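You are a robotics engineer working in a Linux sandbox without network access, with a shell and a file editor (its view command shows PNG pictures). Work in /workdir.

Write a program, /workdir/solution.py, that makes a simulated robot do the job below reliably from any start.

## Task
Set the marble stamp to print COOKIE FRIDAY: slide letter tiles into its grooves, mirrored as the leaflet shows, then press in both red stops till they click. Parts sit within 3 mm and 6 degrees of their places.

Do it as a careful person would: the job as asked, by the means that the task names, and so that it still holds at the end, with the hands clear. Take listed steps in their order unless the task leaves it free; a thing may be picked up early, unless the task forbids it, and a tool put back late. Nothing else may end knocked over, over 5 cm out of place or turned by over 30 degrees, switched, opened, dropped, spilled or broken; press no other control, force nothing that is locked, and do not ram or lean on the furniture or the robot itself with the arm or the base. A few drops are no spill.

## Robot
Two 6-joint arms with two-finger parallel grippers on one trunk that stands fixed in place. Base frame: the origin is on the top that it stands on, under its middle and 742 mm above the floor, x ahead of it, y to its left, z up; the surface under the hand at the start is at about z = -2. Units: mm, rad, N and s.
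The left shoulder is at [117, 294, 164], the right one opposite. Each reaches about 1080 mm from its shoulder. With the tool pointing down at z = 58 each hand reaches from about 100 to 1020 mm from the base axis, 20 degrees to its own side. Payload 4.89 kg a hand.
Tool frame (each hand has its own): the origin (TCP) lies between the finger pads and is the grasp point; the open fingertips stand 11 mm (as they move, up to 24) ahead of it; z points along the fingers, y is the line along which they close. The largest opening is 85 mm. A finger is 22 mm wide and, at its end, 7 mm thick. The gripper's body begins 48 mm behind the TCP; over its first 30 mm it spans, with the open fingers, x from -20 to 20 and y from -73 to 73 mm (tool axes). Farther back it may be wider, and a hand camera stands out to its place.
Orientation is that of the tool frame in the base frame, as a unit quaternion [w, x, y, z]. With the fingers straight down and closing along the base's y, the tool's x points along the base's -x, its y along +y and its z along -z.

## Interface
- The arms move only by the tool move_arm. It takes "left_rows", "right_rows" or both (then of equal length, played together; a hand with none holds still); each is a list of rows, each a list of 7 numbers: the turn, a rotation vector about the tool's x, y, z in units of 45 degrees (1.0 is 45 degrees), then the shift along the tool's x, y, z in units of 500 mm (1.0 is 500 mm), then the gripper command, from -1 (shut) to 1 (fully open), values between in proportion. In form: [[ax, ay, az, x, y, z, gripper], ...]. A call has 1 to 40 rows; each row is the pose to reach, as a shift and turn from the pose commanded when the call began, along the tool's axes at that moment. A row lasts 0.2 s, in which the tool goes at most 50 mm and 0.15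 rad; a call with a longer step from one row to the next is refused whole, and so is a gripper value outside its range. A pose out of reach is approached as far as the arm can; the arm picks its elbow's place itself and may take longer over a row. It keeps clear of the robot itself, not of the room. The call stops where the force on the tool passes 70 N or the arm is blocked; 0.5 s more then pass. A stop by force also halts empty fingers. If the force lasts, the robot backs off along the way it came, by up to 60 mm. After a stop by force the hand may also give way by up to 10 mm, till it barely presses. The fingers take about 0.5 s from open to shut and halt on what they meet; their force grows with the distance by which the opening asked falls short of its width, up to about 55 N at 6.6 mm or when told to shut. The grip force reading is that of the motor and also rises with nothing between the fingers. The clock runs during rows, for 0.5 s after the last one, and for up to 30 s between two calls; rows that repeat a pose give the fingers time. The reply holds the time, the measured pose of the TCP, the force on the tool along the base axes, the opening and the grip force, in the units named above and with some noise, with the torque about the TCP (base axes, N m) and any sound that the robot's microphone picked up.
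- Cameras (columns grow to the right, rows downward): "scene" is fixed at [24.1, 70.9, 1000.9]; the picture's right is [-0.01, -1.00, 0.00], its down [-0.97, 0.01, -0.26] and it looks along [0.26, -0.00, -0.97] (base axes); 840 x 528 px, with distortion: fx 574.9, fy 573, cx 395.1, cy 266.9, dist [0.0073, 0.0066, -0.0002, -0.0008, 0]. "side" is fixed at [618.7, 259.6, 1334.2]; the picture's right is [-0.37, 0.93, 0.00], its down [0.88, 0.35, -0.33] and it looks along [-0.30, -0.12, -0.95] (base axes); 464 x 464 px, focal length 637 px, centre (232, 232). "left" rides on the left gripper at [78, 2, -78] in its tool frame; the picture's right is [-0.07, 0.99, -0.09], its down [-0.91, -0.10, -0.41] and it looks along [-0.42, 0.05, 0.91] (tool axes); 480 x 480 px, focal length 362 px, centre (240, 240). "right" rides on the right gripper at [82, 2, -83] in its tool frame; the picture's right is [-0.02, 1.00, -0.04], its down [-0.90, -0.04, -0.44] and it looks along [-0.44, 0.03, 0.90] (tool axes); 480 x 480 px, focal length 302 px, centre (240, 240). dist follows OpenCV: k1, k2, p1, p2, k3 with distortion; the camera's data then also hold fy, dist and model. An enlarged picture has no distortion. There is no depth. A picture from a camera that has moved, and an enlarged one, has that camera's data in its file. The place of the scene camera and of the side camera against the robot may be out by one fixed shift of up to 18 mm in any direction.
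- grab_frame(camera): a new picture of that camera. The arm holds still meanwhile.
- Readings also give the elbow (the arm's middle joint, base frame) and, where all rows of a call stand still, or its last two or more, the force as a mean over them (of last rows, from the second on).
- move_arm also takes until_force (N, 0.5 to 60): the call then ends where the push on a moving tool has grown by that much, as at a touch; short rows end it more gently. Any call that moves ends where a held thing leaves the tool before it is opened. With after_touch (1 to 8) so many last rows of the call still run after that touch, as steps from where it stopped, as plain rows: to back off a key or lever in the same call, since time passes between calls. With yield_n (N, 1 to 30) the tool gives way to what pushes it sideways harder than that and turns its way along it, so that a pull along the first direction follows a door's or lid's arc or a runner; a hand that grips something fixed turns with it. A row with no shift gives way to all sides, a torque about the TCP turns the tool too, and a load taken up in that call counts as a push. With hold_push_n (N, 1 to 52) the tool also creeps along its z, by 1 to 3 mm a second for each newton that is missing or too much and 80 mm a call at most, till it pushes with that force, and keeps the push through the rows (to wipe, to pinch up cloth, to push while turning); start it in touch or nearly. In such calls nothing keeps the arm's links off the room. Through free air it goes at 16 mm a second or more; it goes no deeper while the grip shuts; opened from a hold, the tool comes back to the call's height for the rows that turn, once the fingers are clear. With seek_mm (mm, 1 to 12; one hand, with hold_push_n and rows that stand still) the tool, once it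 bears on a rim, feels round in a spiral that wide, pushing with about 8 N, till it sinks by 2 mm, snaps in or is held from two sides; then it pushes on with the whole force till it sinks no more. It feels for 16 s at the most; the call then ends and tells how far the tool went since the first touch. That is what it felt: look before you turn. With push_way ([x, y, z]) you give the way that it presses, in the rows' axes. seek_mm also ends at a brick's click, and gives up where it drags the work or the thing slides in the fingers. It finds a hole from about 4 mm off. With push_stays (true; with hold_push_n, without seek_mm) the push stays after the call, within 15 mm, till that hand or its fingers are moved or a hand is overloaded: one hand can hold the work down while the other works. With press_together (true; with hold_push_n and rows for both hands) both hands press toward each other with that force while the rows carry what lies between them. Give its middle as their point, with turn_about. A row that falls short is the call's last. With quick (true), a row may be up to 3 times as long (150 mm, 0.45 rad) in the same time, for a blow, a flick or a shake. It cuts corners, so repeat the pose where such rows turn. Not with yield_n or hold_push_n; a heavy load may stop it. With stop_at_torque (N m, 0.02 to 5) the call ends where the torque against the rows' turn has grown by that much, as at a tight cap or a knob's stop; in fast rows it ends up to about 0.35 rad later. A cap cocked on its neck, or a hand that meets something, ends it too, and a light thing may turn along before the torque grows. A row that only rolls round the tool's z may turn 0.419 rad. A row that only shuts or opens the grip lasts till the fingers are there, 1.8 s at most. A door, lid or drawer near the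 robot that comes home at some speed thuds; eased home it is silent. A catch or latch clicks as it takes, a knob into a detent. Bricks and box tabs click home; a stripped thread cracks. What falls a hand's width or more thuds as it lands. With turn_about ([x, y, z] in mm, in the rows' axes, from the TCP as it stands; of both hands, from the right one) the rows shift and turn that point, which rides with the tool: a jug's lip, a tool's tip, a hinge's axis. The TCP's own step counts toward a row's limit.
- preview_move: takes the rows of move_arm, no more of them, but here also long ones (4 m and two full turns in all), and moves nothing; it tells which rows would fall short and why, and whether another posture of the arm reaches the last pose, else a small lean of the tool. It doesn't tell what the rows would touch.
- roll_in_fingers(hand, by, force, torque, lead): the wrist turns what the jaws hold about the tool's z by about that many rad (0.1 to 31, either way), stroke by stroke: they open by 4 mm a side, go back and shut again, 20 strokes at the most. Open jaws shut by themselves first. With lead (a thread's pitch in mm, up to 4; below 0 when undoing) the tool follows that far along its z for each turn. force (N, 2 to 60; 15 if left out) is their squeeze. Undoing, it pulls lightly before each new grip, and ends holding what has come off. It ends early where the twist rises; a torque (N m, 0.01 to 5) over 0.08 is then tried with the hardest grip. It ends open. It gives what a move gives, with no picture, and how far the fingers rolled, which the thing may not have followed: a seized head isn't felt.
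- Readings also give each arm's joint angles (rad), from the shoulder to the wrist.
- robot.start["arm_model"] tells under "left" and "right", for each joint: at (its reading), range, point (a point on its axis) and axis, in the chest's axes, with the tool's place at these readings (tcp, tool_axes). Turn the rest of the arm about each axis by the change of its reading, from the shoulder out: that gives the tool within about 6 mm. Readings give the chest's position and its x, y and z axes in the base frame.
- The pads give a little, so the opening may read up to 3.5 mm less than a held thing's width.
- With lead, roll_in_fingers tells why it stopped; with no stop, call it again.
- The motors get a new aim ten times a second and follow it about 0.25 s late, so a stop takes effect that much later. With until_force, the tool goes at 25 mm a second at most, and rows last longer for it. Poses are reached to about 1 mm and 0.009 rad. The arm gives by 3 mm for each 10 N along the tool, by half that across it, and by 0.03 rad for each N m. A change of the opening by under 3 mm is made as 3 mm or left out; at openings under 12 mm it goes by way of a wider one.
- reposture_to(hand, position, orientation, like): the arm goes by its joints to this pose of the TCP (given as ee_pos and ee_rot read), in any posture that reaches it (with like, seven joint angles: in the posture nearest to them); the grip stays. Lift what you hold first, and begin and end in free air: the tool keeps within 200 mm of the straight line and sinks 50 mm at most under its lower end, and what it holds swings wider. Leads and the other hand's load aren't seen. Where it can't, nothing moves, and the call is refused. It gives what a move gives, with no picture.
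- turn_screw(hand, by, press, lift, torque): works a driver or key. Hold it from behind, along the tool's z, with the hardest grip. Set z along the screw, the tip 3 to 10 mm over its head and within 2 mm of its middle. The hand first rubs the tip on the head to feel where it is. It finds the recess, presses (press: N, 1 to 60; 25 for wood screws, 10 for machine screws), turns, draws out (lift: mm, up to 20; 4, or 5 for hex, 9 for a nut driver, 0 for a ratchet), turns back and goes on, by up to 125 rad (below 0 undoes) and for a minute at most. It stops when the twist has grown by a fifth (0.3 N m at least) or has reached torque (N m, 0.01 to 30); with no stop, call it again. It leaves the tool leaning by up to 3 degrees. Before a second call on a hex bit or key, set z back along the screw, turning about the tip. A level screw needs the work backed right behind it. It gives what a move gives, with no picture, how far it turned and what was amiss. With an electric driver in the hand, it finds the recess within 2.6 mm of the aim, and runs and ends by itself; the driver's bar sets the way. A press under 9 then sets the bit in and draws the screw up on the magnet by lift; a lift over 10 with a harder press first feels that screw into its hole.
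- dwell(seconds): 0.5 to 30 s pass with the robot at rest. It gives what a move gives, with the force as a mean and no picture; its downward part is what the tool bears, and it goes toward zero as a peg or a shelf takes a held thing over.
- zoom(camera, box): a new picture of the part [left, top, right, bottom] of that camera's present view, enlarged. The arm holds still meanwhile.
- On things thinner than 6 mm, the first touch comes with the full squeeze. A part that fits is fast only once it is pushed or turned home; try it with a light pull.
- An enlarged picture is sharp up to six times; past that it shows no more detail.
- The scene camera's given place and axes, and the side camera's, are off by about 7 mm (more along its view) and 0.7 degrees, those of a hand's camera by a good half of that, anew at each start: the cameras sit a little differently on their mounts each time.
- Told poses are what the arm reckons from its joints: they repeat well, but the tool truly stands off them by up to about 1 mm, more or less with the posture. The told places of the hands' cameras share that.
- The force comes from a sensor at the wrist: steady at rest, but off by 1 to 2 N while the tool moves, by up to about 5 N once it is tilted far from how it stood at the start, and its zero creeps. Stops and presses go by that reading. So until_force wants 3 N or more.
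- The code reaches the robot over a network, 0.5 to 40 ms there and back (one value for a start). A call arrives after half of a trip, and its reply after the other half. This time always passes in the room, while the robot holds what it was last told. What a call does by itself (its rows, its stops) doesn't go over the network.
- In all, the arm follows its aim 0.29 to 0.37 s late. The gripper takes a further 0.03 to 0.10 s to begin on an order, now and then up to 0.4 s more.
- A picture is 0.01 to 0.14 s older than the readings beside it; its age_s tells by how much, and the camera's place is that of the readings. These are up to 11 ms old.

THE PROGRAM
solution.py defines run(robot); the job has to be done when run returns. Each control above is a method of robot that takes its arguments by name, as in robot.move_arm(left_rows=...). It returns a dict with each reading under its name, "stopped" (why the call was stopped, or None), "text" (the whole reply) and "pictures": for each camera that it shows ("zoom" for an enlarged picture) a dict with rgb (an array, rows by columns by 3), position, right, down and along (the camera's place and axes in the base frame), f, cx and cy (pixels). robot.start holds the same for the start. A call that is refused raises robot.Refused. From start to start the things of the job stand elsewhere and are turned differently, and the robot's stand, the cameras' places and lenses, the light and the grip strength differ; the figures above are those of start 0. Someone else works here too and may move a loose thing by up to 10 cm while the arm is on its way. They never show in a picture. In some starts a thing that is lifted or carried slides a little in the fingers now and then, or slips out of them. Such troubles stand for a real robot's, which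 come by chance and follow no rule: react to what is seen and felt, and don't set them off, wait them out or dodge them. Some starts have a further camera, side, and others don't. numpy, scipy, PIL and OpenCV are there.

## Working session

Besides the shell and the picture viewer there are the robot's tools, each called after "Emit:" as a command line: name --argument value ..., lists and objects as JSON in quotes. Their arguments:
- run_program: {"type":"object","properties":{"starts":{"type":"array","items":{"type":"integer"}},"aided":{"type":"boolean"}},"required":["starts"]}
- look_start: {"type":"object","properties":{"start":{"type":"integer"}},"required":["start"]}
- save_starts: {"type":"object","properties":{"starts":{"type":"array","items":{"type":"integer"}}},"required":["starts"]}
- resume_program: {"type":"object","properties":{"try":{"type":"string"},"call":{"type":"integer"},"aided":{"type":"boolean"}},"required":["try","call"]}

Start 0 reads:
clock: 0.0
left_ee_pos: [449.1, 447.5, 331.0]
left_ee_rot: [0.0, 0.0, 1.0, -0.001]
left_contact_force: [0.0, 0.0, 0.0]
left_moment: [0.0, 0.0, 0.0]
left_width: 85.3
left_finger_force: 0.0
left_joint angles: [-0.422, -0.3, 0.0, 1.864, 1.564, 1.569, -0.422]
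left_elbow: [-52.0, 361.9, 569.9]
right_ee_pos: [558.5, -52.7, 251.4]
right_ee_rot: [0.0, 0.0, 1.0, 0.001]
right_contact_force: [0.0, 0.0, 0.0]
right_moment: [0.0, 0.0, 0.0]
right_width: 85.3
right_finger_force: 0.1
right_joint angles: [0.417, 0.286, 0.0, 1.485, 1.772, 1.569, 0.415]
right_elbow: [167.0, -365.1, 571.9]
chest position: [-0.1, -0.1, 163.9]
chest axes: [[1.0, -0.0002, 0.0], [0.0002, 1.0, 0.0], [0.0, 0.0, 1.0]]
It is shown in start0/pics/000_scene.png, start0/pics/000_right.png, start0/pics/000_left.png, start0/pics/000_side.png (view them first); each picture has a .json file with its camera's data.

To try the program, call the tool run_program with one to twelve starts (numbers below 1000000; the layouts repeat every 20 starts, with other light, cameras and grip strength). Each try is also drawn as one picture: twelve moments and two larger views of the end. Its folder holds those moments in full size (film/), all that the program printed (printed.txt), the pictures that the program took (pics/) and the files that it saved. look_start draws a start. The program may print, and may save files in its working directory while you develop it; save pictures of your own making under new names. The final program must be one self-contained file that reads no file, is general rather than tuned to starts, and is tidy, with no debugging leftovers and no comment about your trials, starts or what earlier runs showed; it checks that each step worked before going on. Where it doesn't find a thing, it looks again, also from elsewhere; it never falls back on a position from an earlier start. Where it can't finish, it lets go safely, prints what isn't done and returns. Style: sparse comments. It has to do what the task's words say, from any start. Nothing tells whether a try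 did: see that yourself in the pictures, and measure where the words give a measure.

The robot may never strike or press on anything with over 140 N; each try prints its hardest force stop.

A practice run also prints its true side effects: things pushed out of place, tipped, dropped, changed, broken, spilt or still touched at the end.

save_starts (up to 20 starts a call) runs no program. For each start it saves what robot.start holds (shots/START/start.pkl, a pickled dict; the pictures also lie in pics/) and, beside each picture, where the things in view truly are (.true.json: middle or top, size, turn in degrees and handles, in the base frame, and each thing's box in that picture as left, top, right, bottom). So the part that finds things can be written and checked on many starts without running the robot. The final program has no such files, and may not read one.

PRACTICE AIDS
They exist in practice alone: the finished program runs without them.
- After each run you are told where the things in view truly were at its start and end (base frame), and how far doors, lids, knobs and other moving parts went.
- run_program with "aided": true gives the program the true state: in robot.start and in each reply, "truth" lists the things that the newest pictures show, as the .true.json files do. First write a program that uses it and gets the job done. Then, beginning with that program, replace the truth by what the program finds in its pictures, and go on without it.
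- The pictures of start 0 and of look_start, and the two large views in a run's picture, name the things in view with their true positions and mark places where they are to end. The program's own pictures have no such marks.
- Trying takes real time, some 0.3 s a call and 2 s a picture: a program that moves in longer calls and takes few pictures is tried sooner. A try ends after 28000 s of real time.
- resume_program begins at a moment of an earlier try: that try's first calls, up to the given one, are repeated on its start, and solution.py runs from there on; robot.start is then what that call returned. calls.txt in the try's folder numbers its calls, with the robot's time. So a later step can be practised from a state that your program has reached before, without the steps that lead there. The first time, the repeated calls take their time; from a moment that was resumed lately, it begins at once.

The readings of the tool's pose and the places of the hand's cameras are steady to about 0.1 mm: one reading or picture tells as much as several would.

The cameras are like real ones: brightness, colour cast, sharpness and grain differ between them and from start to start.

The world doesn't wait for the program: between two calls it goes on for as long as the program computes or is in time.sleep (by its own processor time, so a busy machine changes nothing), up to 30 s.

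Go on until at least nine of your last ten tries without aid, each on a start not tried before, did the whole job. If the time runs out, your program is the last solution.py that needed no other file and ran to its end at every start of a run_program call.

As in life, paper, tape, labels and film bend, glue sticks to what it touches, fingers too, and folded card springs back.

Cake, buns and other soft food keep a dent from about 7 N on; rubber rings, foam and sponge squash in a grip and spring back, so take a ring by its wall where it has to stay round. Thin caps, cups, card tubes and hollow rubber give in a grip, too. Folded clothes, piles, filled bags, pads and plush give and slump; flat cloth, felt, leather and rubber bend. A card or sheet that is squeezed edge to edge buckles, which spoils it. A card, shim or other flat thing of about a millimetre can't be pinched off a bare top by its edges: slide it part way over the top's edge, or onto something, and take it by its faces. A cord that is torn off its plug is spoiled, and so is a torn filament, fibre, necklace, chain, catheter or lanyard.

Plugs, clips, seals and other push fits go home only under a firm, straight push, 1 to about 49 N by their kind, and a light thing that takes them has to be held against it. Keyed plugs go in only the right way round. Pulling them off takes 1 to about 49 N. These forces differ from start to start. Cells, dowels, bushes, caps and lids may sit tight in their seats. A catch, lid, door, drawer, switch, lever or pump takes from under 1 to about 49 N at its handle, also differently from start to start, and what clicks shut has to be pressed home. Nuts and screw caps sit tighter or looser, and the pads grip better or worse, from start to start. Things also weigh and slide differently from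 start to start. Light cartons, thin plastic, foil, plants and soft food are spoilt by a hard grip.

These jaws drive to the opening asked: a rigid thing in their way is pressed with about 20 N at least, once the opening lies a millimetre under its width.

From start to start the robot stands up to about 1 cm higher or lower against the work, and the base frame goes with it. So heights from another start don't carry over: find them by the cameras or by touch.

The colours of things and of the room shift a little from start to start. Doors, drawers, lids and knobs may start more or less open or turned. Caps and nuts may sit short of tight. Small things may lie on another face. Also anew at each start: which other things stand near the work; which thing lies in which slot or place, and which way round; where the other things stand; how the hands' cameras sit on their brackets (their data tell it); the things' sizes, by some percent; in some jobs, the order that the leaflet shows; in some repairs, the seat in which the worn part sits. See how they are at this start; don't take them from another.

```bash
cd /workdir; ls -laR . | head -60; cat start0/pics/*.json; nproc; free -g; python3 -c "import cv2, scipy, numpy; print(cv2.__version__, scipy.__version__, numpy.__version__)"; pip list 2>/dev/null
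```

```text
.:
total 16
drwxr-xr-x  4 agent agent 4096 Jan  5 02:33 .
drwxr-xr-x 22 root  root  4096 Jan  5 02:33 ..
drwxr-xr-x  2 agent agent 4096 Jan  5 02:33 pics
drwxr-xr-x  3 agent agent 4096 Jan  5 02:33 start0

./pics:
total 8
drwxr-xr-x 2 agent agent 4096 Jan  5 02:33 .
drwxr-xr-x 4 agent agent 4096 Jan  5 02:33 ..

./start0:
total 12
drwxr-xr-x 3 agent agent 4096 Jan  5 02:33 .
drwxr-xr-x 4 agent agent 4096 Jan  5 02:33 ..
drwxr-xr-x 2 agent agent 4096 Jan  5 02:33 pics

./start0/pics:
total 1588
drwxr-xr-x 2 agent agent   4096 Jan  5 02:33 .
drwxr-xr-x 3 agent agent   4096 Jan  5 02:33 ..
-rw-r--r-- 1 agent agent    192 Jan  1  1970 000_left.json
-rw-r--r-- 1 agent agent 256986 Jan  1  1970 000_left.png
-rw-r--r-- 1 agent agent    194 Jan  1  1970 000_right.json
-rw-r--r-- 1 agent agent 343944 Jan  1  1970 000_right.png
-rw-r--r-- 1 agent agent    271 Jan  1  1970 000_scene.json
-rw-r--r-- 1 agent agent 643903 Jan  1  1970 000_scene.png
-rw-r--r-- 1 agent agent    195 Jan  1  1970 000_side.json
-rw-r--r-- 1 agent agent 350601 Jan  1  1970 000_side.png
{"position": [371.2, 449.5, 408.4], "right": [0.0748, 0.9934, 0.087], "down": [0.9057, -0.1042, 0.411], "along": [0.4173, 0.048, -0.9075], "f": 362.2, "cx": 240.0, "cy": 240.0, "age_s": 0.051}{"position": [476.1, -51.6, 334.0], "right": [0.0212, 0.9988, 0.043], "down": [0.8966, -0.0381, 0.4413], "along": [0.4424, 0.0291, -0.8963], "f": 302.3, "cx": 240.0, "cy": 240.0, "age_s": 0.031}{"position": [24.1, 70.9, 1000.9], "right": [-0.0099, -1.0, 0.0], "down": [-0.9658, 0.0096, -0.2592], "along": [0.2591, -0.0026, -0.9658], "f": 574.9, "cx": 395.1, "cy": 266.9, "fy": 573.0, "dist": [0.0073, 0.0066, -0.0002, -0.0008, 0], "model": "radial", "age_s": 0.042}{"position": [618.7, 259.6, 1334.2], "right": [-0.3722, 0.9282, 0.0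], "down": [0.8773, 0.3518, -0.3265], "along": [-0.303, -0.1215, -0.9452], "f": 637.4, "cx": 232.0, "cy": 232.0, "age_s": 0.025}2
               total        used        free      shared  buff/cache   available
Mem:               3           0           3           0           0           3
Swap:              0           0           0
4.12.0 1.16.1 2.3.5
```

View /workdir/start0/pics/000_scene.png

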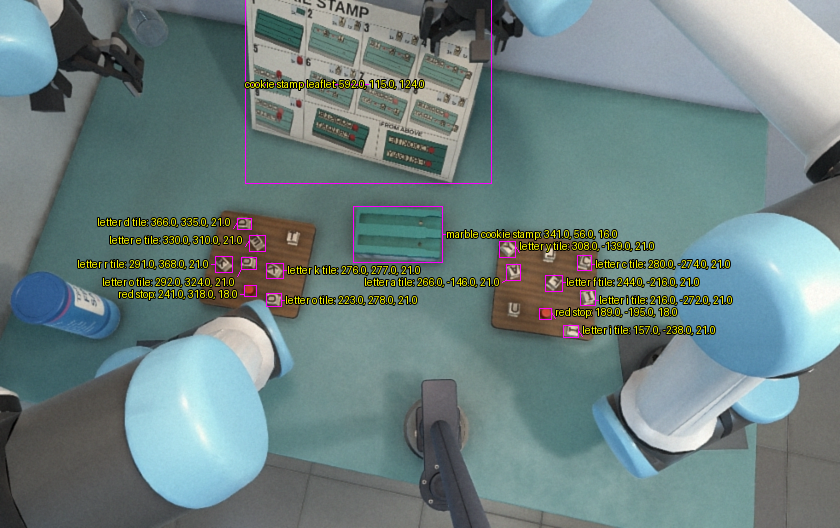

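View /workdir/start0/pics/000_right.png

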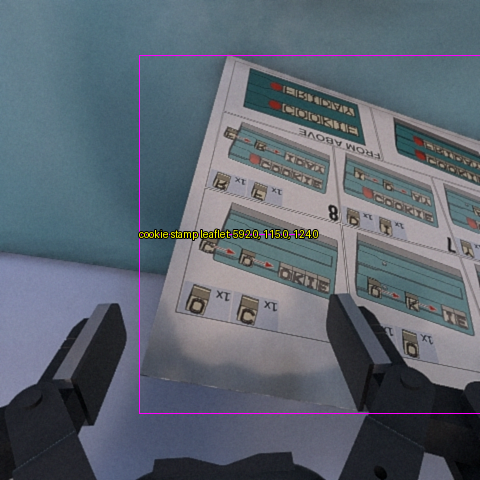

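View /workdir/start0/pics/000_left.png

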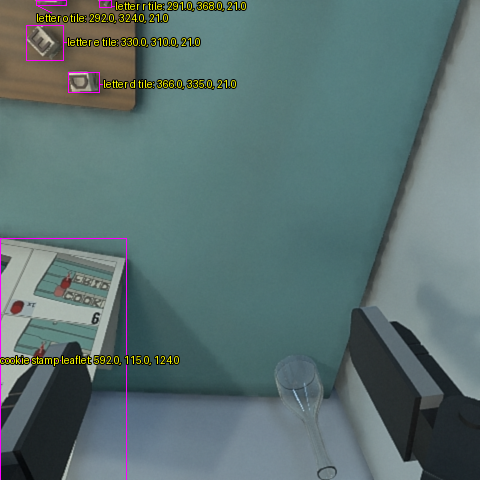

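View /workdir/start0/pics/000_side.png

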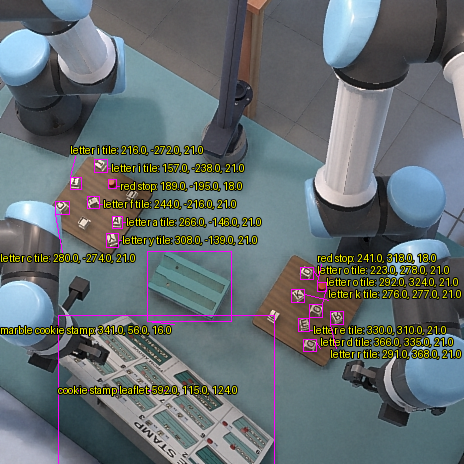

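Emit:
save_starts --starts '[0,1,2,3,4,5,6,7,8,9,10,11,12,13,14,15,16,17,18,19]'

```text
shots/0: start.pkl, pics/000_scene.true.json, pics/000_right.true.json, pics/000_left.true.json, pics/000_side.true.json
shots/1: start.pkl, pics/000_scene.true.json, pics/000_right.true.json, pics/000_left.true.json, pics/000_side.true.json
shots/2: start.pkl, pics/000_scene.true.json, pics/000_right.true.json, pics/000_left.true.json, pics/000_side.true.json
shots/3: start.pkl, pics/000_scene.true.json, pics/000_right.true.json, pics/000_left.true.json, pics/000_side.true.json
shots/4: start.pkl, pics/000_scene.true.json, pics/000_right.true.json, pics/000_left.true.json, pics/000_side.true.json
shots/5: start.pkl, pics/000_scene.true.json, pics/000_right.true.json, pics/000_left.true.json, pics/000_side.true.json
shots/6: start.pkl, pics/000_scene.true.json, pics/000_right.true.json, pics/000_left.true.json, pics/000_side.true.json
shots/7: start.pkl, pics/000_scene.true.json, pics/000_right.true.json, pics/000_left.true.json, pics/000_side.true.json
shots/8: start.pkl, pics/000_scene.true.json, pics/000_right.true.json, pics/000_left.true.json, pics/000_side.true.json
shots/9: start.pkl, pics/000_scene.true.json, pics/000_right.true.json, pics/000_left.true.json, pics/000_side.true.json
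shots/10: start.pkl, pics/000_scene.true.json, pics/000_right.true.json, pics/000_left.true.json, pics/000_side.true.json
shots/11: start.pkl, pics/000_scene.true.json, pics/000_right.true.json, pics/000_left.true.json, pics/000_side.true.json
shots/12: start.pkl, pics/000_scene.true.json, pics/000_right.true.json, pics/000_left.true.json, pics/000_side.true.json
shots/13: start.pkl, pics/000_scene.true.json, pics/000_right.true.json, pics/000_left.true.json, pics/000_side.true.json
shots/14: start.pkl, pics/000_scene.true.json, pics/000_right.true.json, pics/000_left.true.json, pics/000_side.true.json
start 15: the simulator could not run this start; take another
shots/16: start.pkl, pics/000_scene.true.json, pics/000_right.true.json, pics/000_left.true.json, pics/000_side.true.json
shots/17: start.pkl, pics/000_scene.true.json, pics/000_right.true.json, pics/000_left.true.json, pics/000_side.true.json
shots/18: start.pkl, pics/000_scene.true.json, pics/000_right.true.json, pics/000_left.true.json, pics/000_side.true.json
shots/19: start.pkl, pics/000_scene.true.json, pics/000_right.true.json, pics/000_left.true.json, pics/000_side.true.json
```

View /workdir/v/scenes0.png

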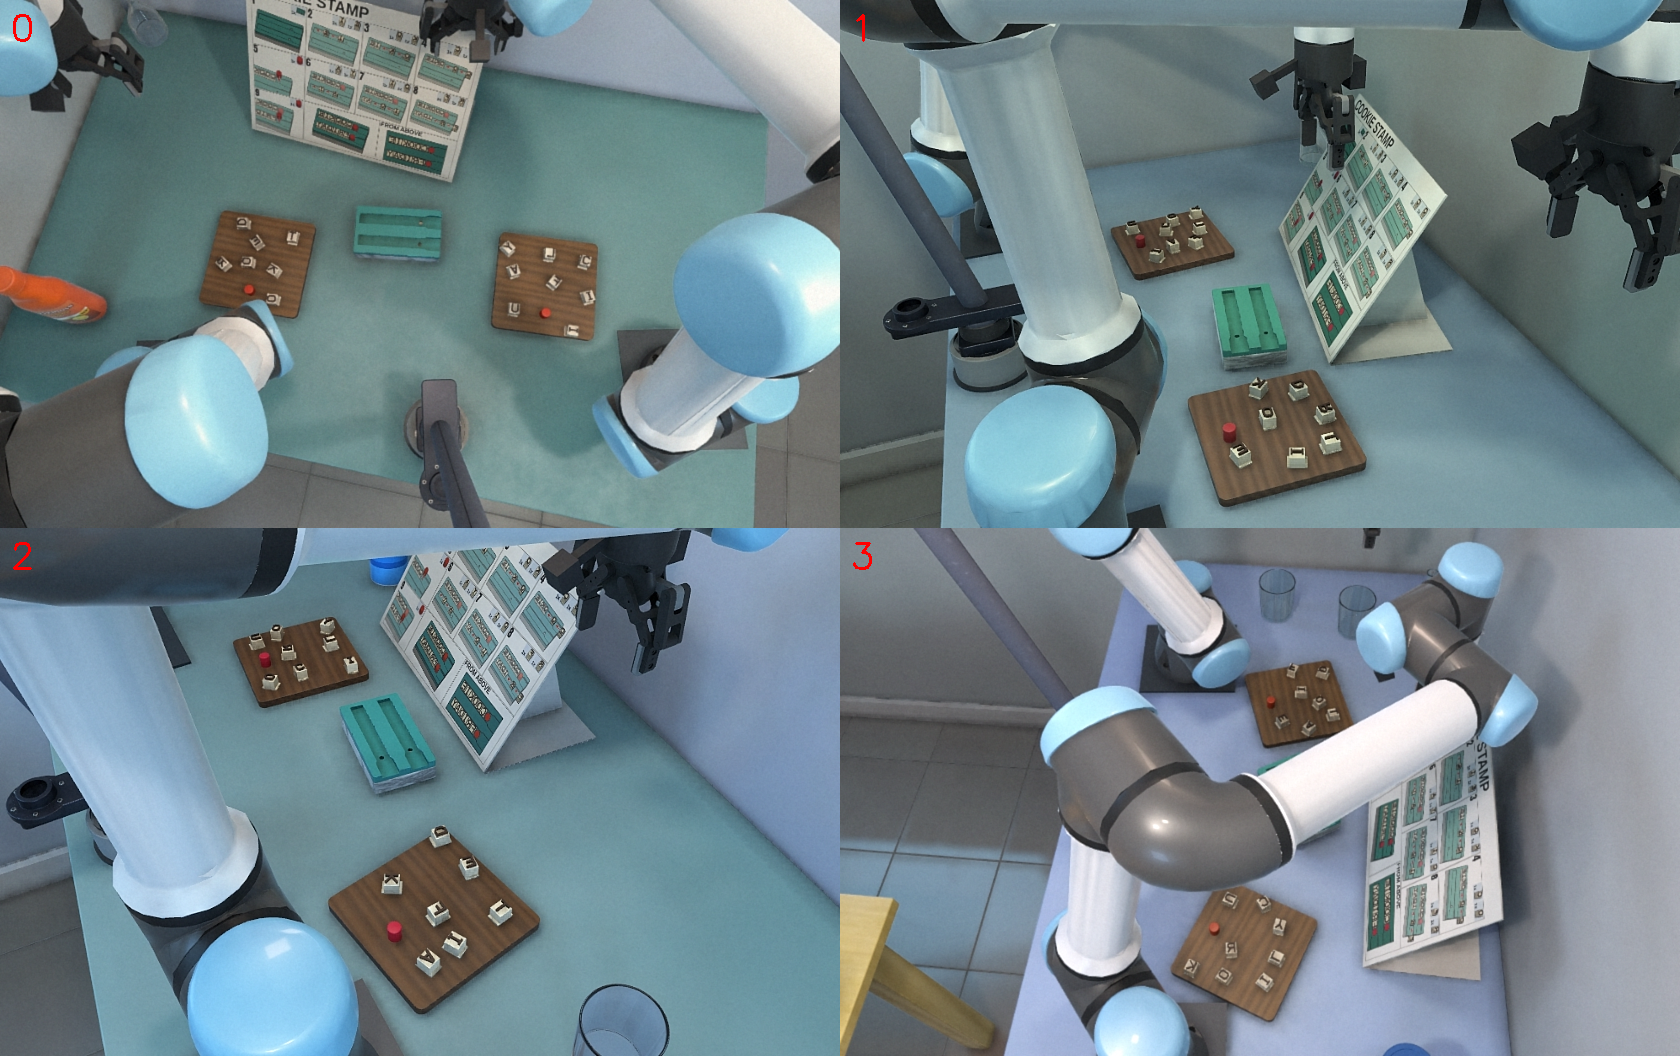

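View /workdir/v/scenes1.png

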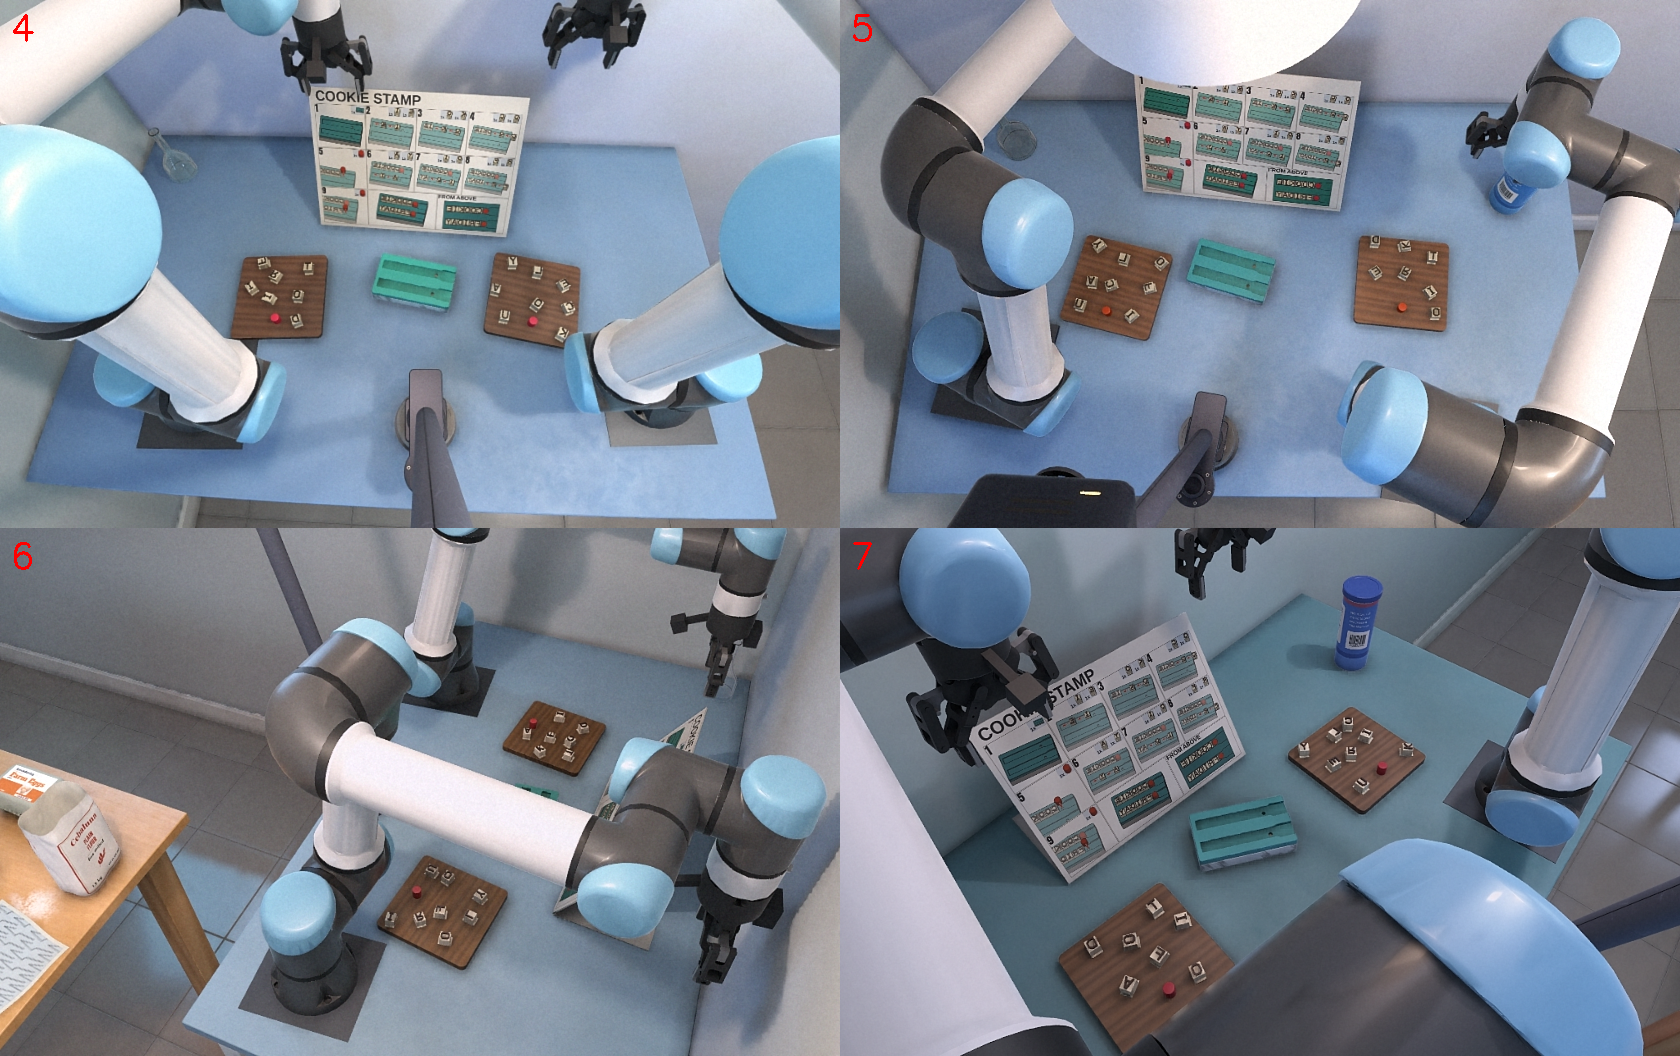

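View /workdir/v/scenes2.png

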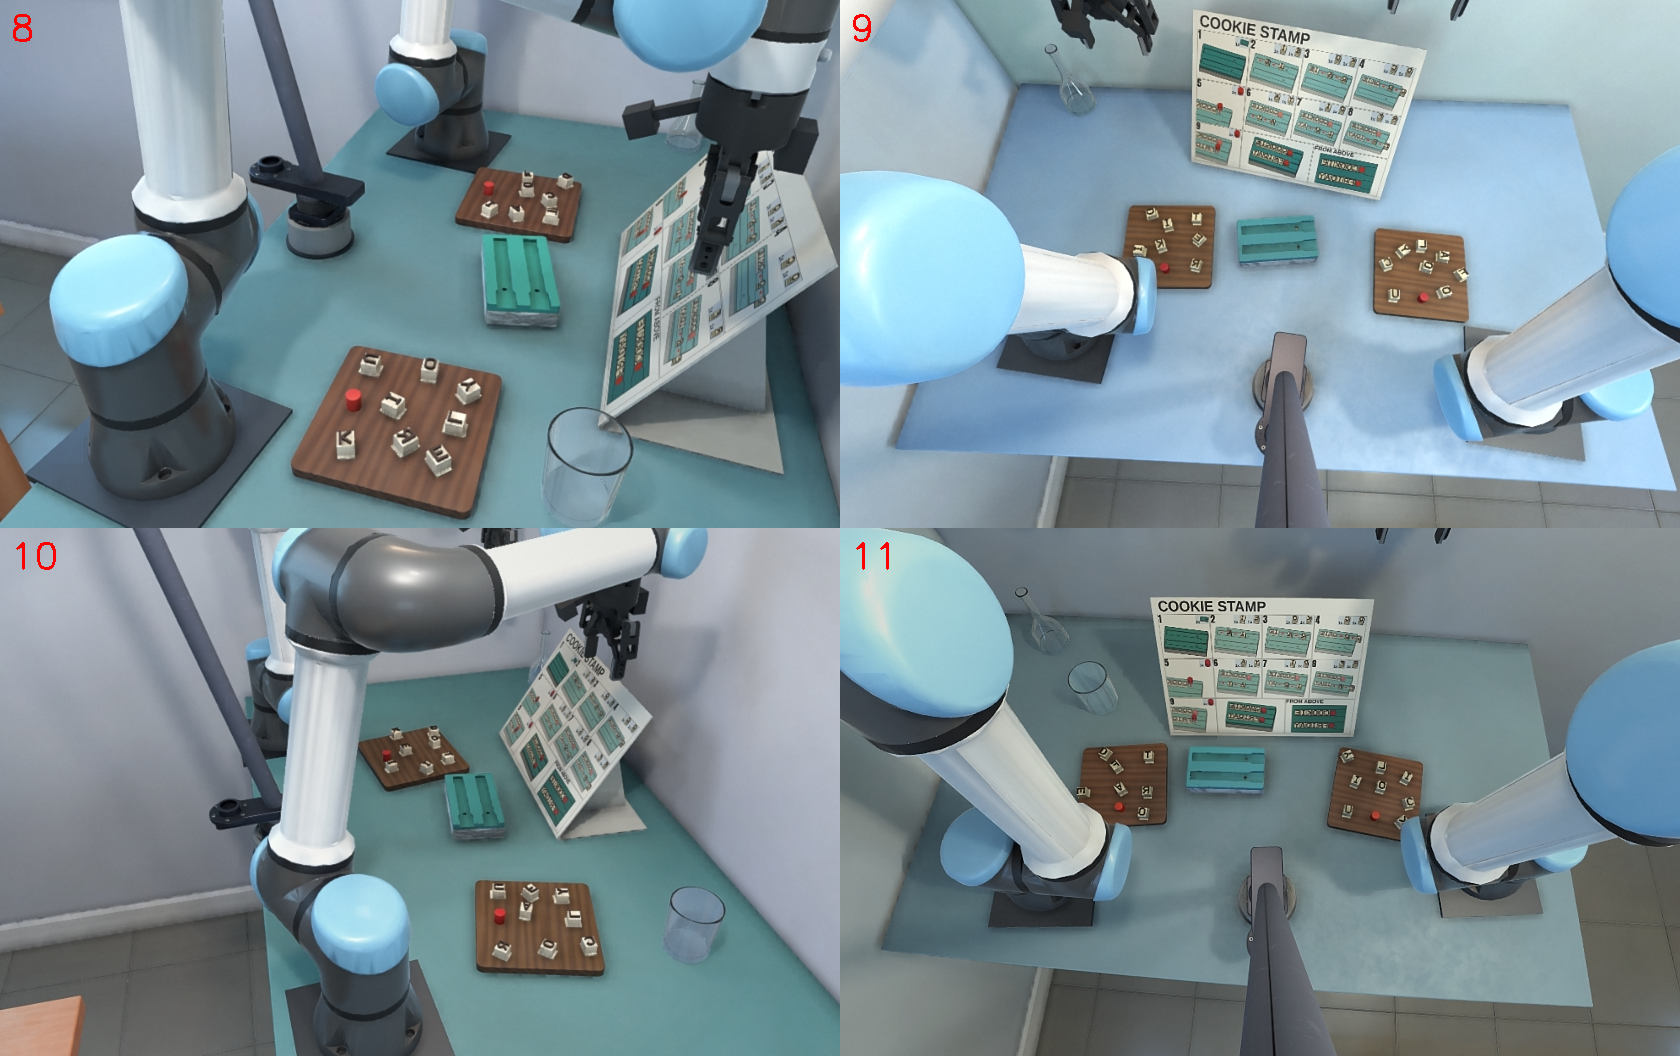

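View /workdir/v/scenes3.png

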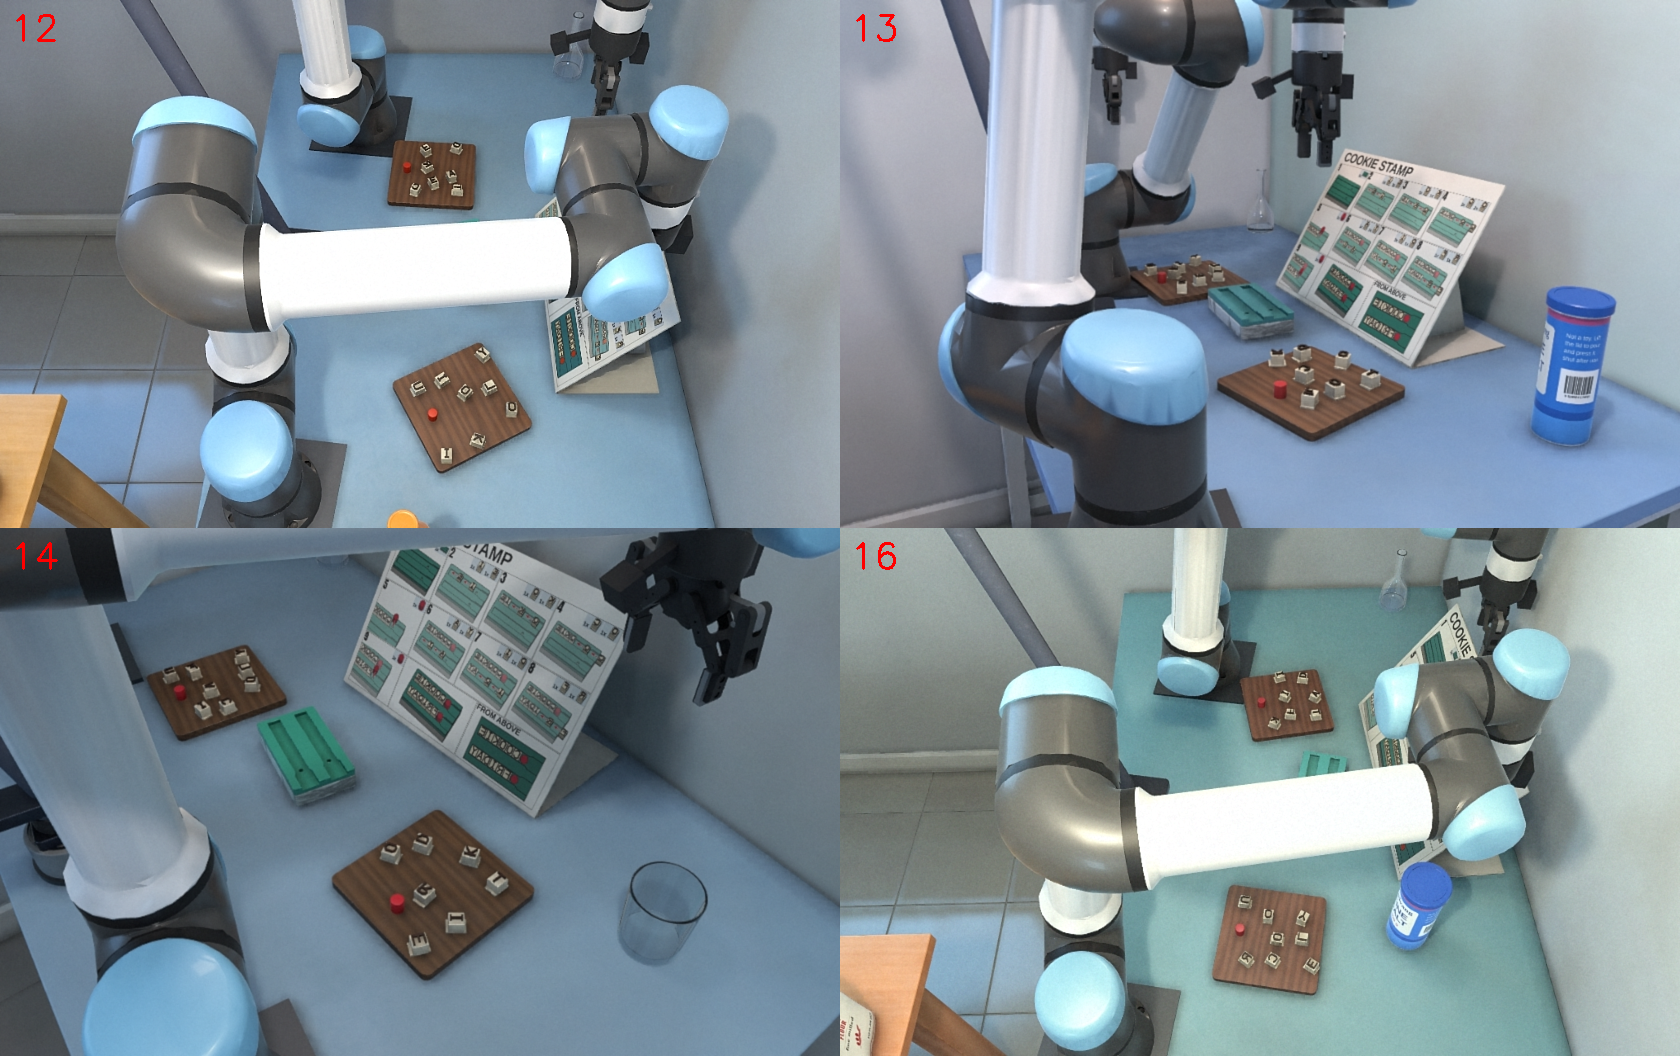

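```bash
cd /workdir; python3 -c "
import pickle,json,glob,cv2,numpy as np
for i in range(20):
    try: s=pickle.load(open(f'shots/{i}/start.pkl','rb'))
    except: continue
    t=json.load(open(f'shots/{i}/pics/000_scene.true.json'))['things']
    tl=[x for x in t if 'tile' in x['name'] or 'stop' in x['name']]
    o=[x for x in t if x not in tl]
    P=np.array([x['centre'][:2] for x in tl]); D=np.linalg.norm(P[:,None]-P[None],axis=2)+np.eye(len(P))*999
    print(i,[(x['name'],x['centre'],x['size'],x['yaw']) for x in o], 'mind',D.min().round(1))
    print('    L',[x['name'][7] if 'tile' in x['name'] else 'S' for x in tl if x['centre'][1]>o[-1]['centre'][1]],'R',[x['name'][7] if 'tile' in x['name'] else 'S' for x in tl if x['centre'][1]<o[-1]['centre'][1]], P.min(0),P.max(0))
    for c in ('left','right'):
        p=s['pictures'][c]; print('      ',c,(p['position']-s[c+'_ee_pos']).round(1),p['along'],p['right'],p['f'])
"
cat > solution.py <<'E'
import numpy as np, cv2
def run(robot):
    def z(cam, box):
        r = robot.zoom(camera=cam, box=box)
        p = r['pictures']['zoom']
        print(box, {k:(v if k!='rgb' else v.shape) for k,v in p.items()})
        print(r['text'])
    z('scene',[345,0,595,205])
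    z('scene',[345,20,470,120])
    z('scene',[455,40,585,140])
    z('scene',[345,80,470,180])
    z('scene',[445,100,570,205])
    z('scene',[390,200,490,280])
    z('scene',[525,220,635,330])
    z('scene',[275,195,385,295])
E
```

```text
0 [('cookie stamp leaflet', [592.0, 115.0, 124.0], [398.0, 183.0, 251.0], -108.0), ('marble cookie stamp', [341.0, 56.0, 16.0], [153.0, 88.0, 36.0], -95.0)] mind 40.5
    L ['e', 'k', 'o', 'o', 'd', 'r', 'S'] R ['i', 'c', 'y', 'a', 'i', 'f', 'S'] [ 157. -274.] [366. 368.]
       left [-77.9   2.   77.4] [ 0.4173  0.048  -0.9075] [0.0748 0.9934 0.087 ] 362.2
       right [-82.4   1.1  82.6] [ 0.4424  0.0291 -0.8963] [0.0212 0.9988 0.043 ] 302.3
1 [('cookie stamp leaflet', [560.0, 8.0, 122.0], [397.0, 182.0, 251.0], -101.0), ('marble cookie stamp', [353.0, -60.0, 14.0], [155.0, 89.0, 36.0], -101.0)] mind 36.4
    L ['i', 'o', 'c', 'y', 'a', 'f', 'S'] R ['e', 'k', 'o', 'd', 'i', 'r', 'S'] [ 255. -330.] [381. 304.]
       left [-79.2   4.1  83.4] [ 0.4545 -0.0208 -0.8905] [0.0918 0.9955 0.0235] 328.0
       right [-83.6  -2.1  77.6] [ 0.3578 -0.0018 -0.9338] [-0.0154  0.9999 -0.0079] 374.1
2 [('salt drum', [560.0, 407.0, 88.0], [78.0, 78.0, 184.0], 170.0), ('cookie stamp leaflet', [545.0, 67.0, 121.0], [396.0, 181.0, 250.0], -95.0)] mind 36.5
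    L ['o', 'o', 'c', 'y', 'i', 'r', 'S'] R ['e', 'i', 'k', 'a', 'd', 'f', 'S'] [ 212. -350.] [383. 305.]
       left [-77.8  -6.   84.1] [ 0.4894  0.0433 -0.871 ] [0.0283 0.9975 0.0654] 379.4
       right [-77.1  -3.4  82.2] [ 0.3714  0.0677 -0.926 ] [0.0689 0.9926 0.1001] 314.5
3 [('cookie stamp leaflet', [505.0, -64.0, 130.0], [426.0, 195.0, 269.0], -96.0), ('tumbler', [421.0, 507.0, 41.0], [80.0, 78.0, 92.0], 39.0)] mind 45.2
    L [] R ['e', 'i', 'k', 'o', 'o', 'c', 'y', 'a', 'd', 'i', 'r', 'f', 'S', 'S'] [ 101. -295.] [344. 365.]
       left [-83.2  -6.8  79.6] [ 0.4153 -0.0681 -0.9071] [ 0.0417  0.9975 -0.0558] 354.3
       right [-78.4   4.6  78.3] [ 0.3896 -0.0339 -0.9203] [-0.0542  0.9967 -0.0597] 362.0
4 [('cookie stamp leaflet', [490.0, 13.0, 126.0], [405.0, 186.0, 256.0], -95.0)] mind 37.7
    L ['i', 'o', 'd', 'i', 'r', 'f', 'S', 't'] R ['e', 'k', 'o', 'c', 'y', 'a', 'S'] [ 156. -282.] [313. 346.]
       left [-84.2  -2.1  79.6] [ 0.3945 -0.0159 -0.9188] [-0.0239  0.9994 -0.0275] 380.2
       right [-78.4   1.4  79.6] [ 0.3988 -0.0513 -0.9157] [-0.0418  0.9964 -0.0741] 357.5
5 [('cookie stamp leaflet', [564.0, 35.0, 117.0], [400.0, 183.0, 252.0], -86.0), ('salt drum', [575.0, -497.0, 83.0], [78.0, 78.0, 184.0], 99.0)] mind 37.0
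    L ['e', 'i', 'k', 'o', 'o', 'c', 'y', 'a', 'd', 'i', 'r', 'f', 'S', 'S'] R [] [ 200. -378.] [431. 283.]
       left [-75.8   3.4  81.2] [ 0.5051 -0.0362 -0.8623] [ 0.0264  0.9993 -0.0266] 325.4
       right [-82.4  -3.5  80.6] [ 0.3836  0.0458 -0.9223] [-1.190e-01  9.929e-01 -2.000e-04] 318.0
6 [('cookie stamp leaflet', [553.0, 7.0, 125.0], [396.0, 182.0, 250.0], -98.0)] mind 36.7
    L ['e', 'i', 'k', 'c', 'a', 'd', 'S', 't'] R ['o', 'o', 'y', 'i', 'r', 'f', 'S'] [ 155. -295.] [410. 354.]
       left [-79.6  -6.2  76.7] [ 0.3965 -0.0599 -0.9161] [-0.0627  0.9937 -0.0921] 377.6
       right [-84.7  -4.5  81.4] [ 0.367  -0.0431 -0.9292] [-0.0121  0.9987 -0.051 ] 334.1
7 [('cookie stamp leaflet', [618.0, -9.0, 123.0], [393.0, 180.0, 248.0], -97.0)] mind 42.4
    L ['o', 'o', 'a', 'd', 'i', 'f', 'S', 't'] R ['e', 'i', 'k', 'c', 'y', 'r', 'S'] [ 264. -374.] [436. 254.]
       left [-80.3   2.5  83. ] [ 0.4986 -0.0063 -0.8668] [0.054  0.9982 0.0237] 356.6
       right [-76.   -0.9  78.4] [ 0.4288  0.0011 -0.9034] [0.0641 0.9974 0.0316] 327.9
8 [('cookie stamp leaflet', [561.0, 25.0, 129.0], [426.0, 195.0, 269.0], -84.0), ('tumbler', [484.0, -297.0, 41.0], [80.0, 78.0, 92.0], 84.0)] mind 40.4
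    L ['i', 'o', 'o', 'c', 'y', 'a', 'd', 'i', 'f', 'S', 'S'] R ['e', 'k', 'r'] [ 202. -353.] [345. 327.]
       left [-85.3  -6.3  81.3] [ 0.3503  0.05   -0.9353] [-0.0677  0.9973  0.028 ] 299.8
       right [-74.6  -1.4  78.2] [ 0.477   0.0659 -0.8765] [0.043  0.9943 0.0981] 313.4
9 [('cookie stamp leaflet', [519.0, 48.0, 125.0], [415.0, 190.0, 262.0], -95.0)] mind 41.2
    L ['e', 'i', 'k', 'd', 'i', 'r', 'S', 't'] R ['o', 'o', 'c', 'y', 'a', 'f', 'S'] [ 183. -313.] [299. 315.]
       left [-81.8  -3.5  81.7] [ 0.4792  0.0522 -0.8761] [-0.0519  0.9982  0.0311] 357.3
       right [-81.1  -5.1  83.7] [ 0.4413 -0.0379 -0.8965] [ 0.0639  0.9979 -0.0107] 347.6
10 [('cookie stamp leaflet', [604.0, 67.0, 125.0], [398.0, 182.0, 251.0], -96.0), ('bud vase', [741.0, 493.0, 70.0], [64.0, 64.0, 141.0], -94.0)] mind 43.0
    L [] R ['e', 'i', 'k', 'o', 'o', 'c', 'y', 'a', 'd', 'i', 'r', 'f', 'S', 'S'] [ 253. -394.] [421. 308.]
       left [-85.1   3.2  80.4] [ 0.3861  0.004  -0.9224] [0.0567 0.998  0.028 ] 318.0
       right [-78.1  -1.5  79.8] [ 0.4338  0.0196 -0.9008] [-0.0986  0.9948 -0.0259] 327.2
11 [('cookie stamp leaflet', [434.0, -1.0, 117.0], [393.0, 180.0, 248.0], -92.0), ('tumbler', [442.0, 359.0, 38.0], [80.0, 78.0, 92.0], -127.0)] mind 39.7
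    L ['e'] R ['i', 'k', 'o', 'o', 'c', 'y', 'a', 'd', 'i', 'r', 'f', 'S', 'S'] [ 139. -289.] [301. 365.]
       left [-80.9   4.9  78.2] [ 0.4147 -0.0033 -0.91  ] [-0.0811  0.9958 -0.0406] 367.2
       right [-83.8  -1.   80.2] [ 0.4309 -0.0416 -0.9014] [ 0.0322  0.999  -0.0307] 330.5
12 [('cookie stamp leaflet', [562.0, 12.0, 120.0], [390.0, 179.0, 246.0], -83.0)] mind 41.0
    L ['e', 'c', 'a', 'd', 'r', 'f', 'S'] R ['i', 'k', 'o', 'o', 'y', 'i', 'S', 'l'] [ 179. -330.] [422. 347.]
       left [-82.9   1.4  81.8] [ 0.4191 -0.0254 -0.9075] [-0.0373  0.9983 -0.0452] 370.8
       right [-76.7  -0.6  81. ] [ 0.4748  0.0047 -0.8801] [0.058  0.9977 0.0366] 329.4
13 [('cookie stamp leaflet', [553.0, 135.0, 130.0], [428.0, 196.0, 270.0], -79.0), ('marble cookie stamp', [316.0, 161.0, 15.0], [166.0, 96.0, 39.0], -82.0)] mind 35.0
    L ['e', 'i', 'y', 'a', 'i', 'r', 'S'] R ['k', 'o', 'o', 'c', 'd', 'f', 'S'] [ 193. -184.] [393. 467.]
       left [-86.    0.9  82. ] [ 0.4724 -0.0166 -0.8811] [-0.0229  0.9993 -0.031 ] 362.3
       right [-84.2   3.8  78.5] [ 0.392  -0.0233 -0.9196] [ 0.0107  0.9997 -0.0207] 317.1
14 [('cookie stamp leaflet', [583.0, -18.0, 121.0], [407.0, 187.0, 257.0], -77.0), ('tumbler', [546.0, -450.0, 38.0], [80.0, 78.0, 92.0], 131.0)] mind 34.1
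    L ['e', 'i', 'k', 'o', 'o', 'c', 'y', 'a', 'd', 'i', 'r', 'f', 'S', 'S'] R [] [ 201. -340.] [422. 279.]
       left [-77.5  -1.   79.9] [ 0.4172  0.011  -0.9087] [0.0664 0.9969 0.0425] 376.6
       right [-80.4  -4.4  79.7] [ 0.4995  0.0345 -0.8657] [-0.0401  0.999   0.0166] 366.7
16 [('cookie stamp leaflet', [556.0, 170.0, 132.0], [432.0, 198.0, 273.0], -76.0), ('salt drum', [527.0, -159.0, 88.0], [78.0, 78.0, 184.0], -66.0)] mind 38.1
    L ['i', 'k', 'a', 'd', 'i', 'f', 'S'] R ['e', 'o', 'o', 'c', 'y', 'r', 'S'] [ 201. -260.] [370. 401.]
       left [-80.8   3.6  82.7] [ 0.3862 -0.0693 -0.9198] [-0.0418  0.9948 -0.0926] 299.8
       right [-81.7   1.1  77.2] [ 0.3806  0.0507 -0.9233] [-0.0619  0.9976  0.0293] 321.6
17 [('washing-up liquid', [501.0, -467.0, 107.0], [78.0, 50.0, 227.0], -15.0), ('cookie stamp leaflet', [564.0, 83.0, 118.0], [394.0, 181.0, 249.0], -89.0)] mind 36.7
    L ['i', 'c', 'a', 'd', 'r', 'f', 'S'] R ['e', 'k', 'o', 'o', 'y', 'i', 'S'] [ 187. -293.] [427. 382.]
       left [-77.7   1.5  80.3] [ 4.329e-01 -6.000e-04 -9.014e-01] [0.0871 0.9954 0.0411] 342.6
       right [-79.9  -4.1  77.6] [ 0.49    0.0147 -0.8717] [0.0725 0.9957 0.0576] 336.3
18 [('cookie stamp leaflet', [583.0, 144.0, 125.0], [399.0, 183.0, 252.0], -81.0)] mind 40.2
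    L ['e', 'i', 'o', 'o', 'a', 'd', 'S'] R ['k', 'c', 'y', 'i', 'r', 'f', 'S', 'l'] [ 204. -269.] [399. 353.]
       left [-81.9   4.4  82.4] [ 0.4438  0.0552 -0.8945] [-0.014   0.9984  0.0547] 363.0
       right [-76.8  -7.1  80.5] [ 0.3876 -0.0116 -0.9218] [0.0759 0.9969 0.0194] 360.7
19 [('tumbler', [534.0, -293.0, 37.0], [80.0, 78.0, 92.0], 178.0), ('cookie stamp leaflet', [533.0, 31.0, 122.0], [413.0, 189.0, 261.0], -85.0)] mind 36.1
    L ['e', 'c', 'y', 'a', 'i', 'r', 'S'] R ['i', 'k', 'o', 'o', 'd', 'f', 'S'] [ 234. -350.] [352. 306.]
       left [-81.4   4.6  79.5] [ 0.3704 -0.046  -0.9277] [ 0.0457  0.9984 -0.0312] 369.4
       right [-78.   -3.3  79. ] [ 0.4263 -0.051  -0.9032] [ 0.0123  0.9986 -0.0506] 363.0
```

Emit:
run_program --starts '[9]' --aided true

```text
start 9: the program ran to its end; ended at 0 s after 8 calls; force stops 0; side effects: none; picture: runs/002_start9/film.png
truly, at the start (base frame, mm): letter e tile middle [254.0, 204.0, 17.0], turned -120.0 degrees; letter i tile middle [212.0, 315.0, 17.0], turned 4.0 degrees; letter k tile middle [229.0, 275.0, 17.0], turned -62.0 degrees; letter o tile middle [216.0, -280.0, 17.0], turned 25.0 degrees; letter o tile middle [262.0, -246.0, 17.0], turned -11.0 degrees; letter c tile middle [257.0, -168.0, 17.0], turned -62.0 degrees; letter y tile middle [289.0, -200.0, 17.0], turned -138.0 degrees; letter a tile middle [288.0, -278.0, 17.0], turned 179.0 degrees; letter d tile middle [295.0, 311.0, 17.0], turned 26.0 degrees; letter i tile middle [276.0, 272.0, 17.0], turned 113.0 degrees; letter r tile middle [200.0, 198.0, 17.0], turned -95.0 degrees; letter f tile middle [256.0, -313.0, 17.0], turned -53.0 degrees; red stop middle [183.0, 256.0, 14.0], turned -26.0 degrees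; red stop middle [197.0, -239.0, 14.0], turned 152.0 degrees; tumbler middle [465.0, 448.0, 40.0], turned 84.0 degrees; cookie stamp leaflet middle [519.0, 48.0, 125.0], turned -95.0 degrees
truly, at the end (base frame, mm): letter e tile middle [254.0, 204.0, 17.0], turned -120.0 degrees; letter i tile middle [212.0, 315.0, 17.0], turned 4.0 degrees; letter k tile middle [229.0, 275.0, 17.0], turned -62.0 degrees; letter o tile middle [216.0, -280.0, 17.0], turned 25.0 degrees; letter o tile middle [262.0, -246.0, 17.0], turned -11.0 degrees; letter c tile middle [257.0, -168.0, 17.0], turned -62.0 degrees; letter y tile middle [289.0, -200.0, 17.0], turned -138.0 degrees; letter a tile middle [288.0, -278.0, 17.0], turned 179.0 degrees; letter d tile middle [295.0, 311.0, 17.0], turned 26.0 degrees; letter i tile middle [276.0, 272.0, 17.0], turned 113.0 degrees; letter r tile middle [200.0, 198.0, 17.0], turned -95.0 degrees; letter f tile middle [256.0, -313.0, 17.0], turned -53.0 degrees; red stop middle [183.0, 256.0, 14.0], turned -26.0 degrees; red stop middle [197.0, -239.0, 14.0], turned 152.0 degrees; tumbler middle [465.0, 448.0, 40.0], turned 84.0 degrees; cookie stamp leaflet middle [519.0, 48.0, 125.0], turned -95.0 degrees
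ght': array([ 0.1571, -0.9876,  0.    ]), 'down': array([-0.9113, -0.145 , -0.3853]), 'along': array([ 0.3806,  0.0605, -0.9228]), 'f': 1134.5, 'cx': 316.3, 'cy': 650.1, 'age_s': 0.025, 'rgb': (526, 840, 3)}
2.58 times; it has an f, cx and cy of its own
[345, 20, 470, 120] {'position': array([-93. ,  10.7, 815.5]), 'right': array([ 0.1571, -0.9876,  0.    ]), 'down': array([-0.9113, -0.145 , -0.3853]), 'along': array([ 0.3805,  0.0605, -0.9228]), 'f': 2328.7, 'cx': 537.5, 'cy': 1230.1, 'age_s': 0.052, 'rgb': (526, 840, 3)}
5.29 times; it has an f, cx and cy of its own
[455, 40, 585, 140] {'position': array([-93. ,  10.7, 815.5]), 'right': array([ 0.1571, -0.9876,  0.    ]), 'down': array([-0.9113, -0.145 , -0.3853]), 'along': array([ 0.3806,  0.0605, -0.9228]), 'f': 2324.7, 'cx': -56.0, 'cy': 1122.8, 'age_s': 0.035, 'rgb': (526, 840, 3)}
5.28 times; it has an f, cx and cy of its own
[345, 80, 470, 180] {'position': array([-93. ,  10.7, 815.5]), 'right': array([ 0.1571, -0.9876,  0.    ]), 'down': array([-0.9113, -0.145 , -0.3853]), 'along': array([ 0.3805,  0.0605, -0.9228]), 'f': 2322.8, 'cx': 537.2, 'cy': 912.6, 'age_s': 0.052, 'rgb': (526, 840, 3)}
5.28 times; it has an f, cx and cy of its own
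[445, 100, 570, 205] {'position': array([-93. ,  10.7, 815.5]), 'right': array([ 0.1571, -0.9876,  0.    ]), 'down': array([-0.9113, -0.145 , -0.3853]), 'along': array([ 0.3806,  0.0605, -0.9228]), 'f': 2210.5, 'cx': 29.7, 'cy': 768.5, 'age_s': 0.035, 'rgb': (526, 840, 3)}
5.02 times; it has an f, cx and cy of its own
[390, 200, 490, 280] {'position': array([-93. ,  10.7, 815.5]), 'right': array([ 0.1571, -0.9876,  0.    ]), 'down': array([-0.9113, -0.145 , -0.3853]), 'along': array([ 0.3805,  0.0605, -0.9228]), 'f': 2896.7, 'cx': 352.2, 'cy': 351.4, 'age_s': 0.052, 'rgb': (526, 840, 3)}
6.58 times; it has an f, cx and cy of its own
[525, 220, 635, 330] {'position': array([-93. ,  10.7, 815.5]), 'right': array([ 0.1571, -0.9876,  0.    ]), 'down': array([-0.9113, -0.145 , -0.3853]), 'along': array([ 0.3805,  0.0605, -0.9228]), 'f': 2105.3, 'cx': -298.3, 'cy': 159.7, 'age_s': 0.035, 'rgb': (526, 840, 3)}
4.78 times; it has an f, cx and cy of its own
[275, 195, 385, 295] {'position': array([-93. ,  10.7, 815.5]), 'right': array([ 0.1571, -0.9876,  0.    ]), 'down': array([-0.9113, -0.145 , -0.3853]), 'along': array([ 0.3805,  0.0605, -0.9228]), 'f': 2315.0, 'cx': 944.8, 'cy': 307.0, 'age_s': 0.052, 'rgb': (526, 840, 3)}
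5.26 times; it has an f, cx and cy of its own
```

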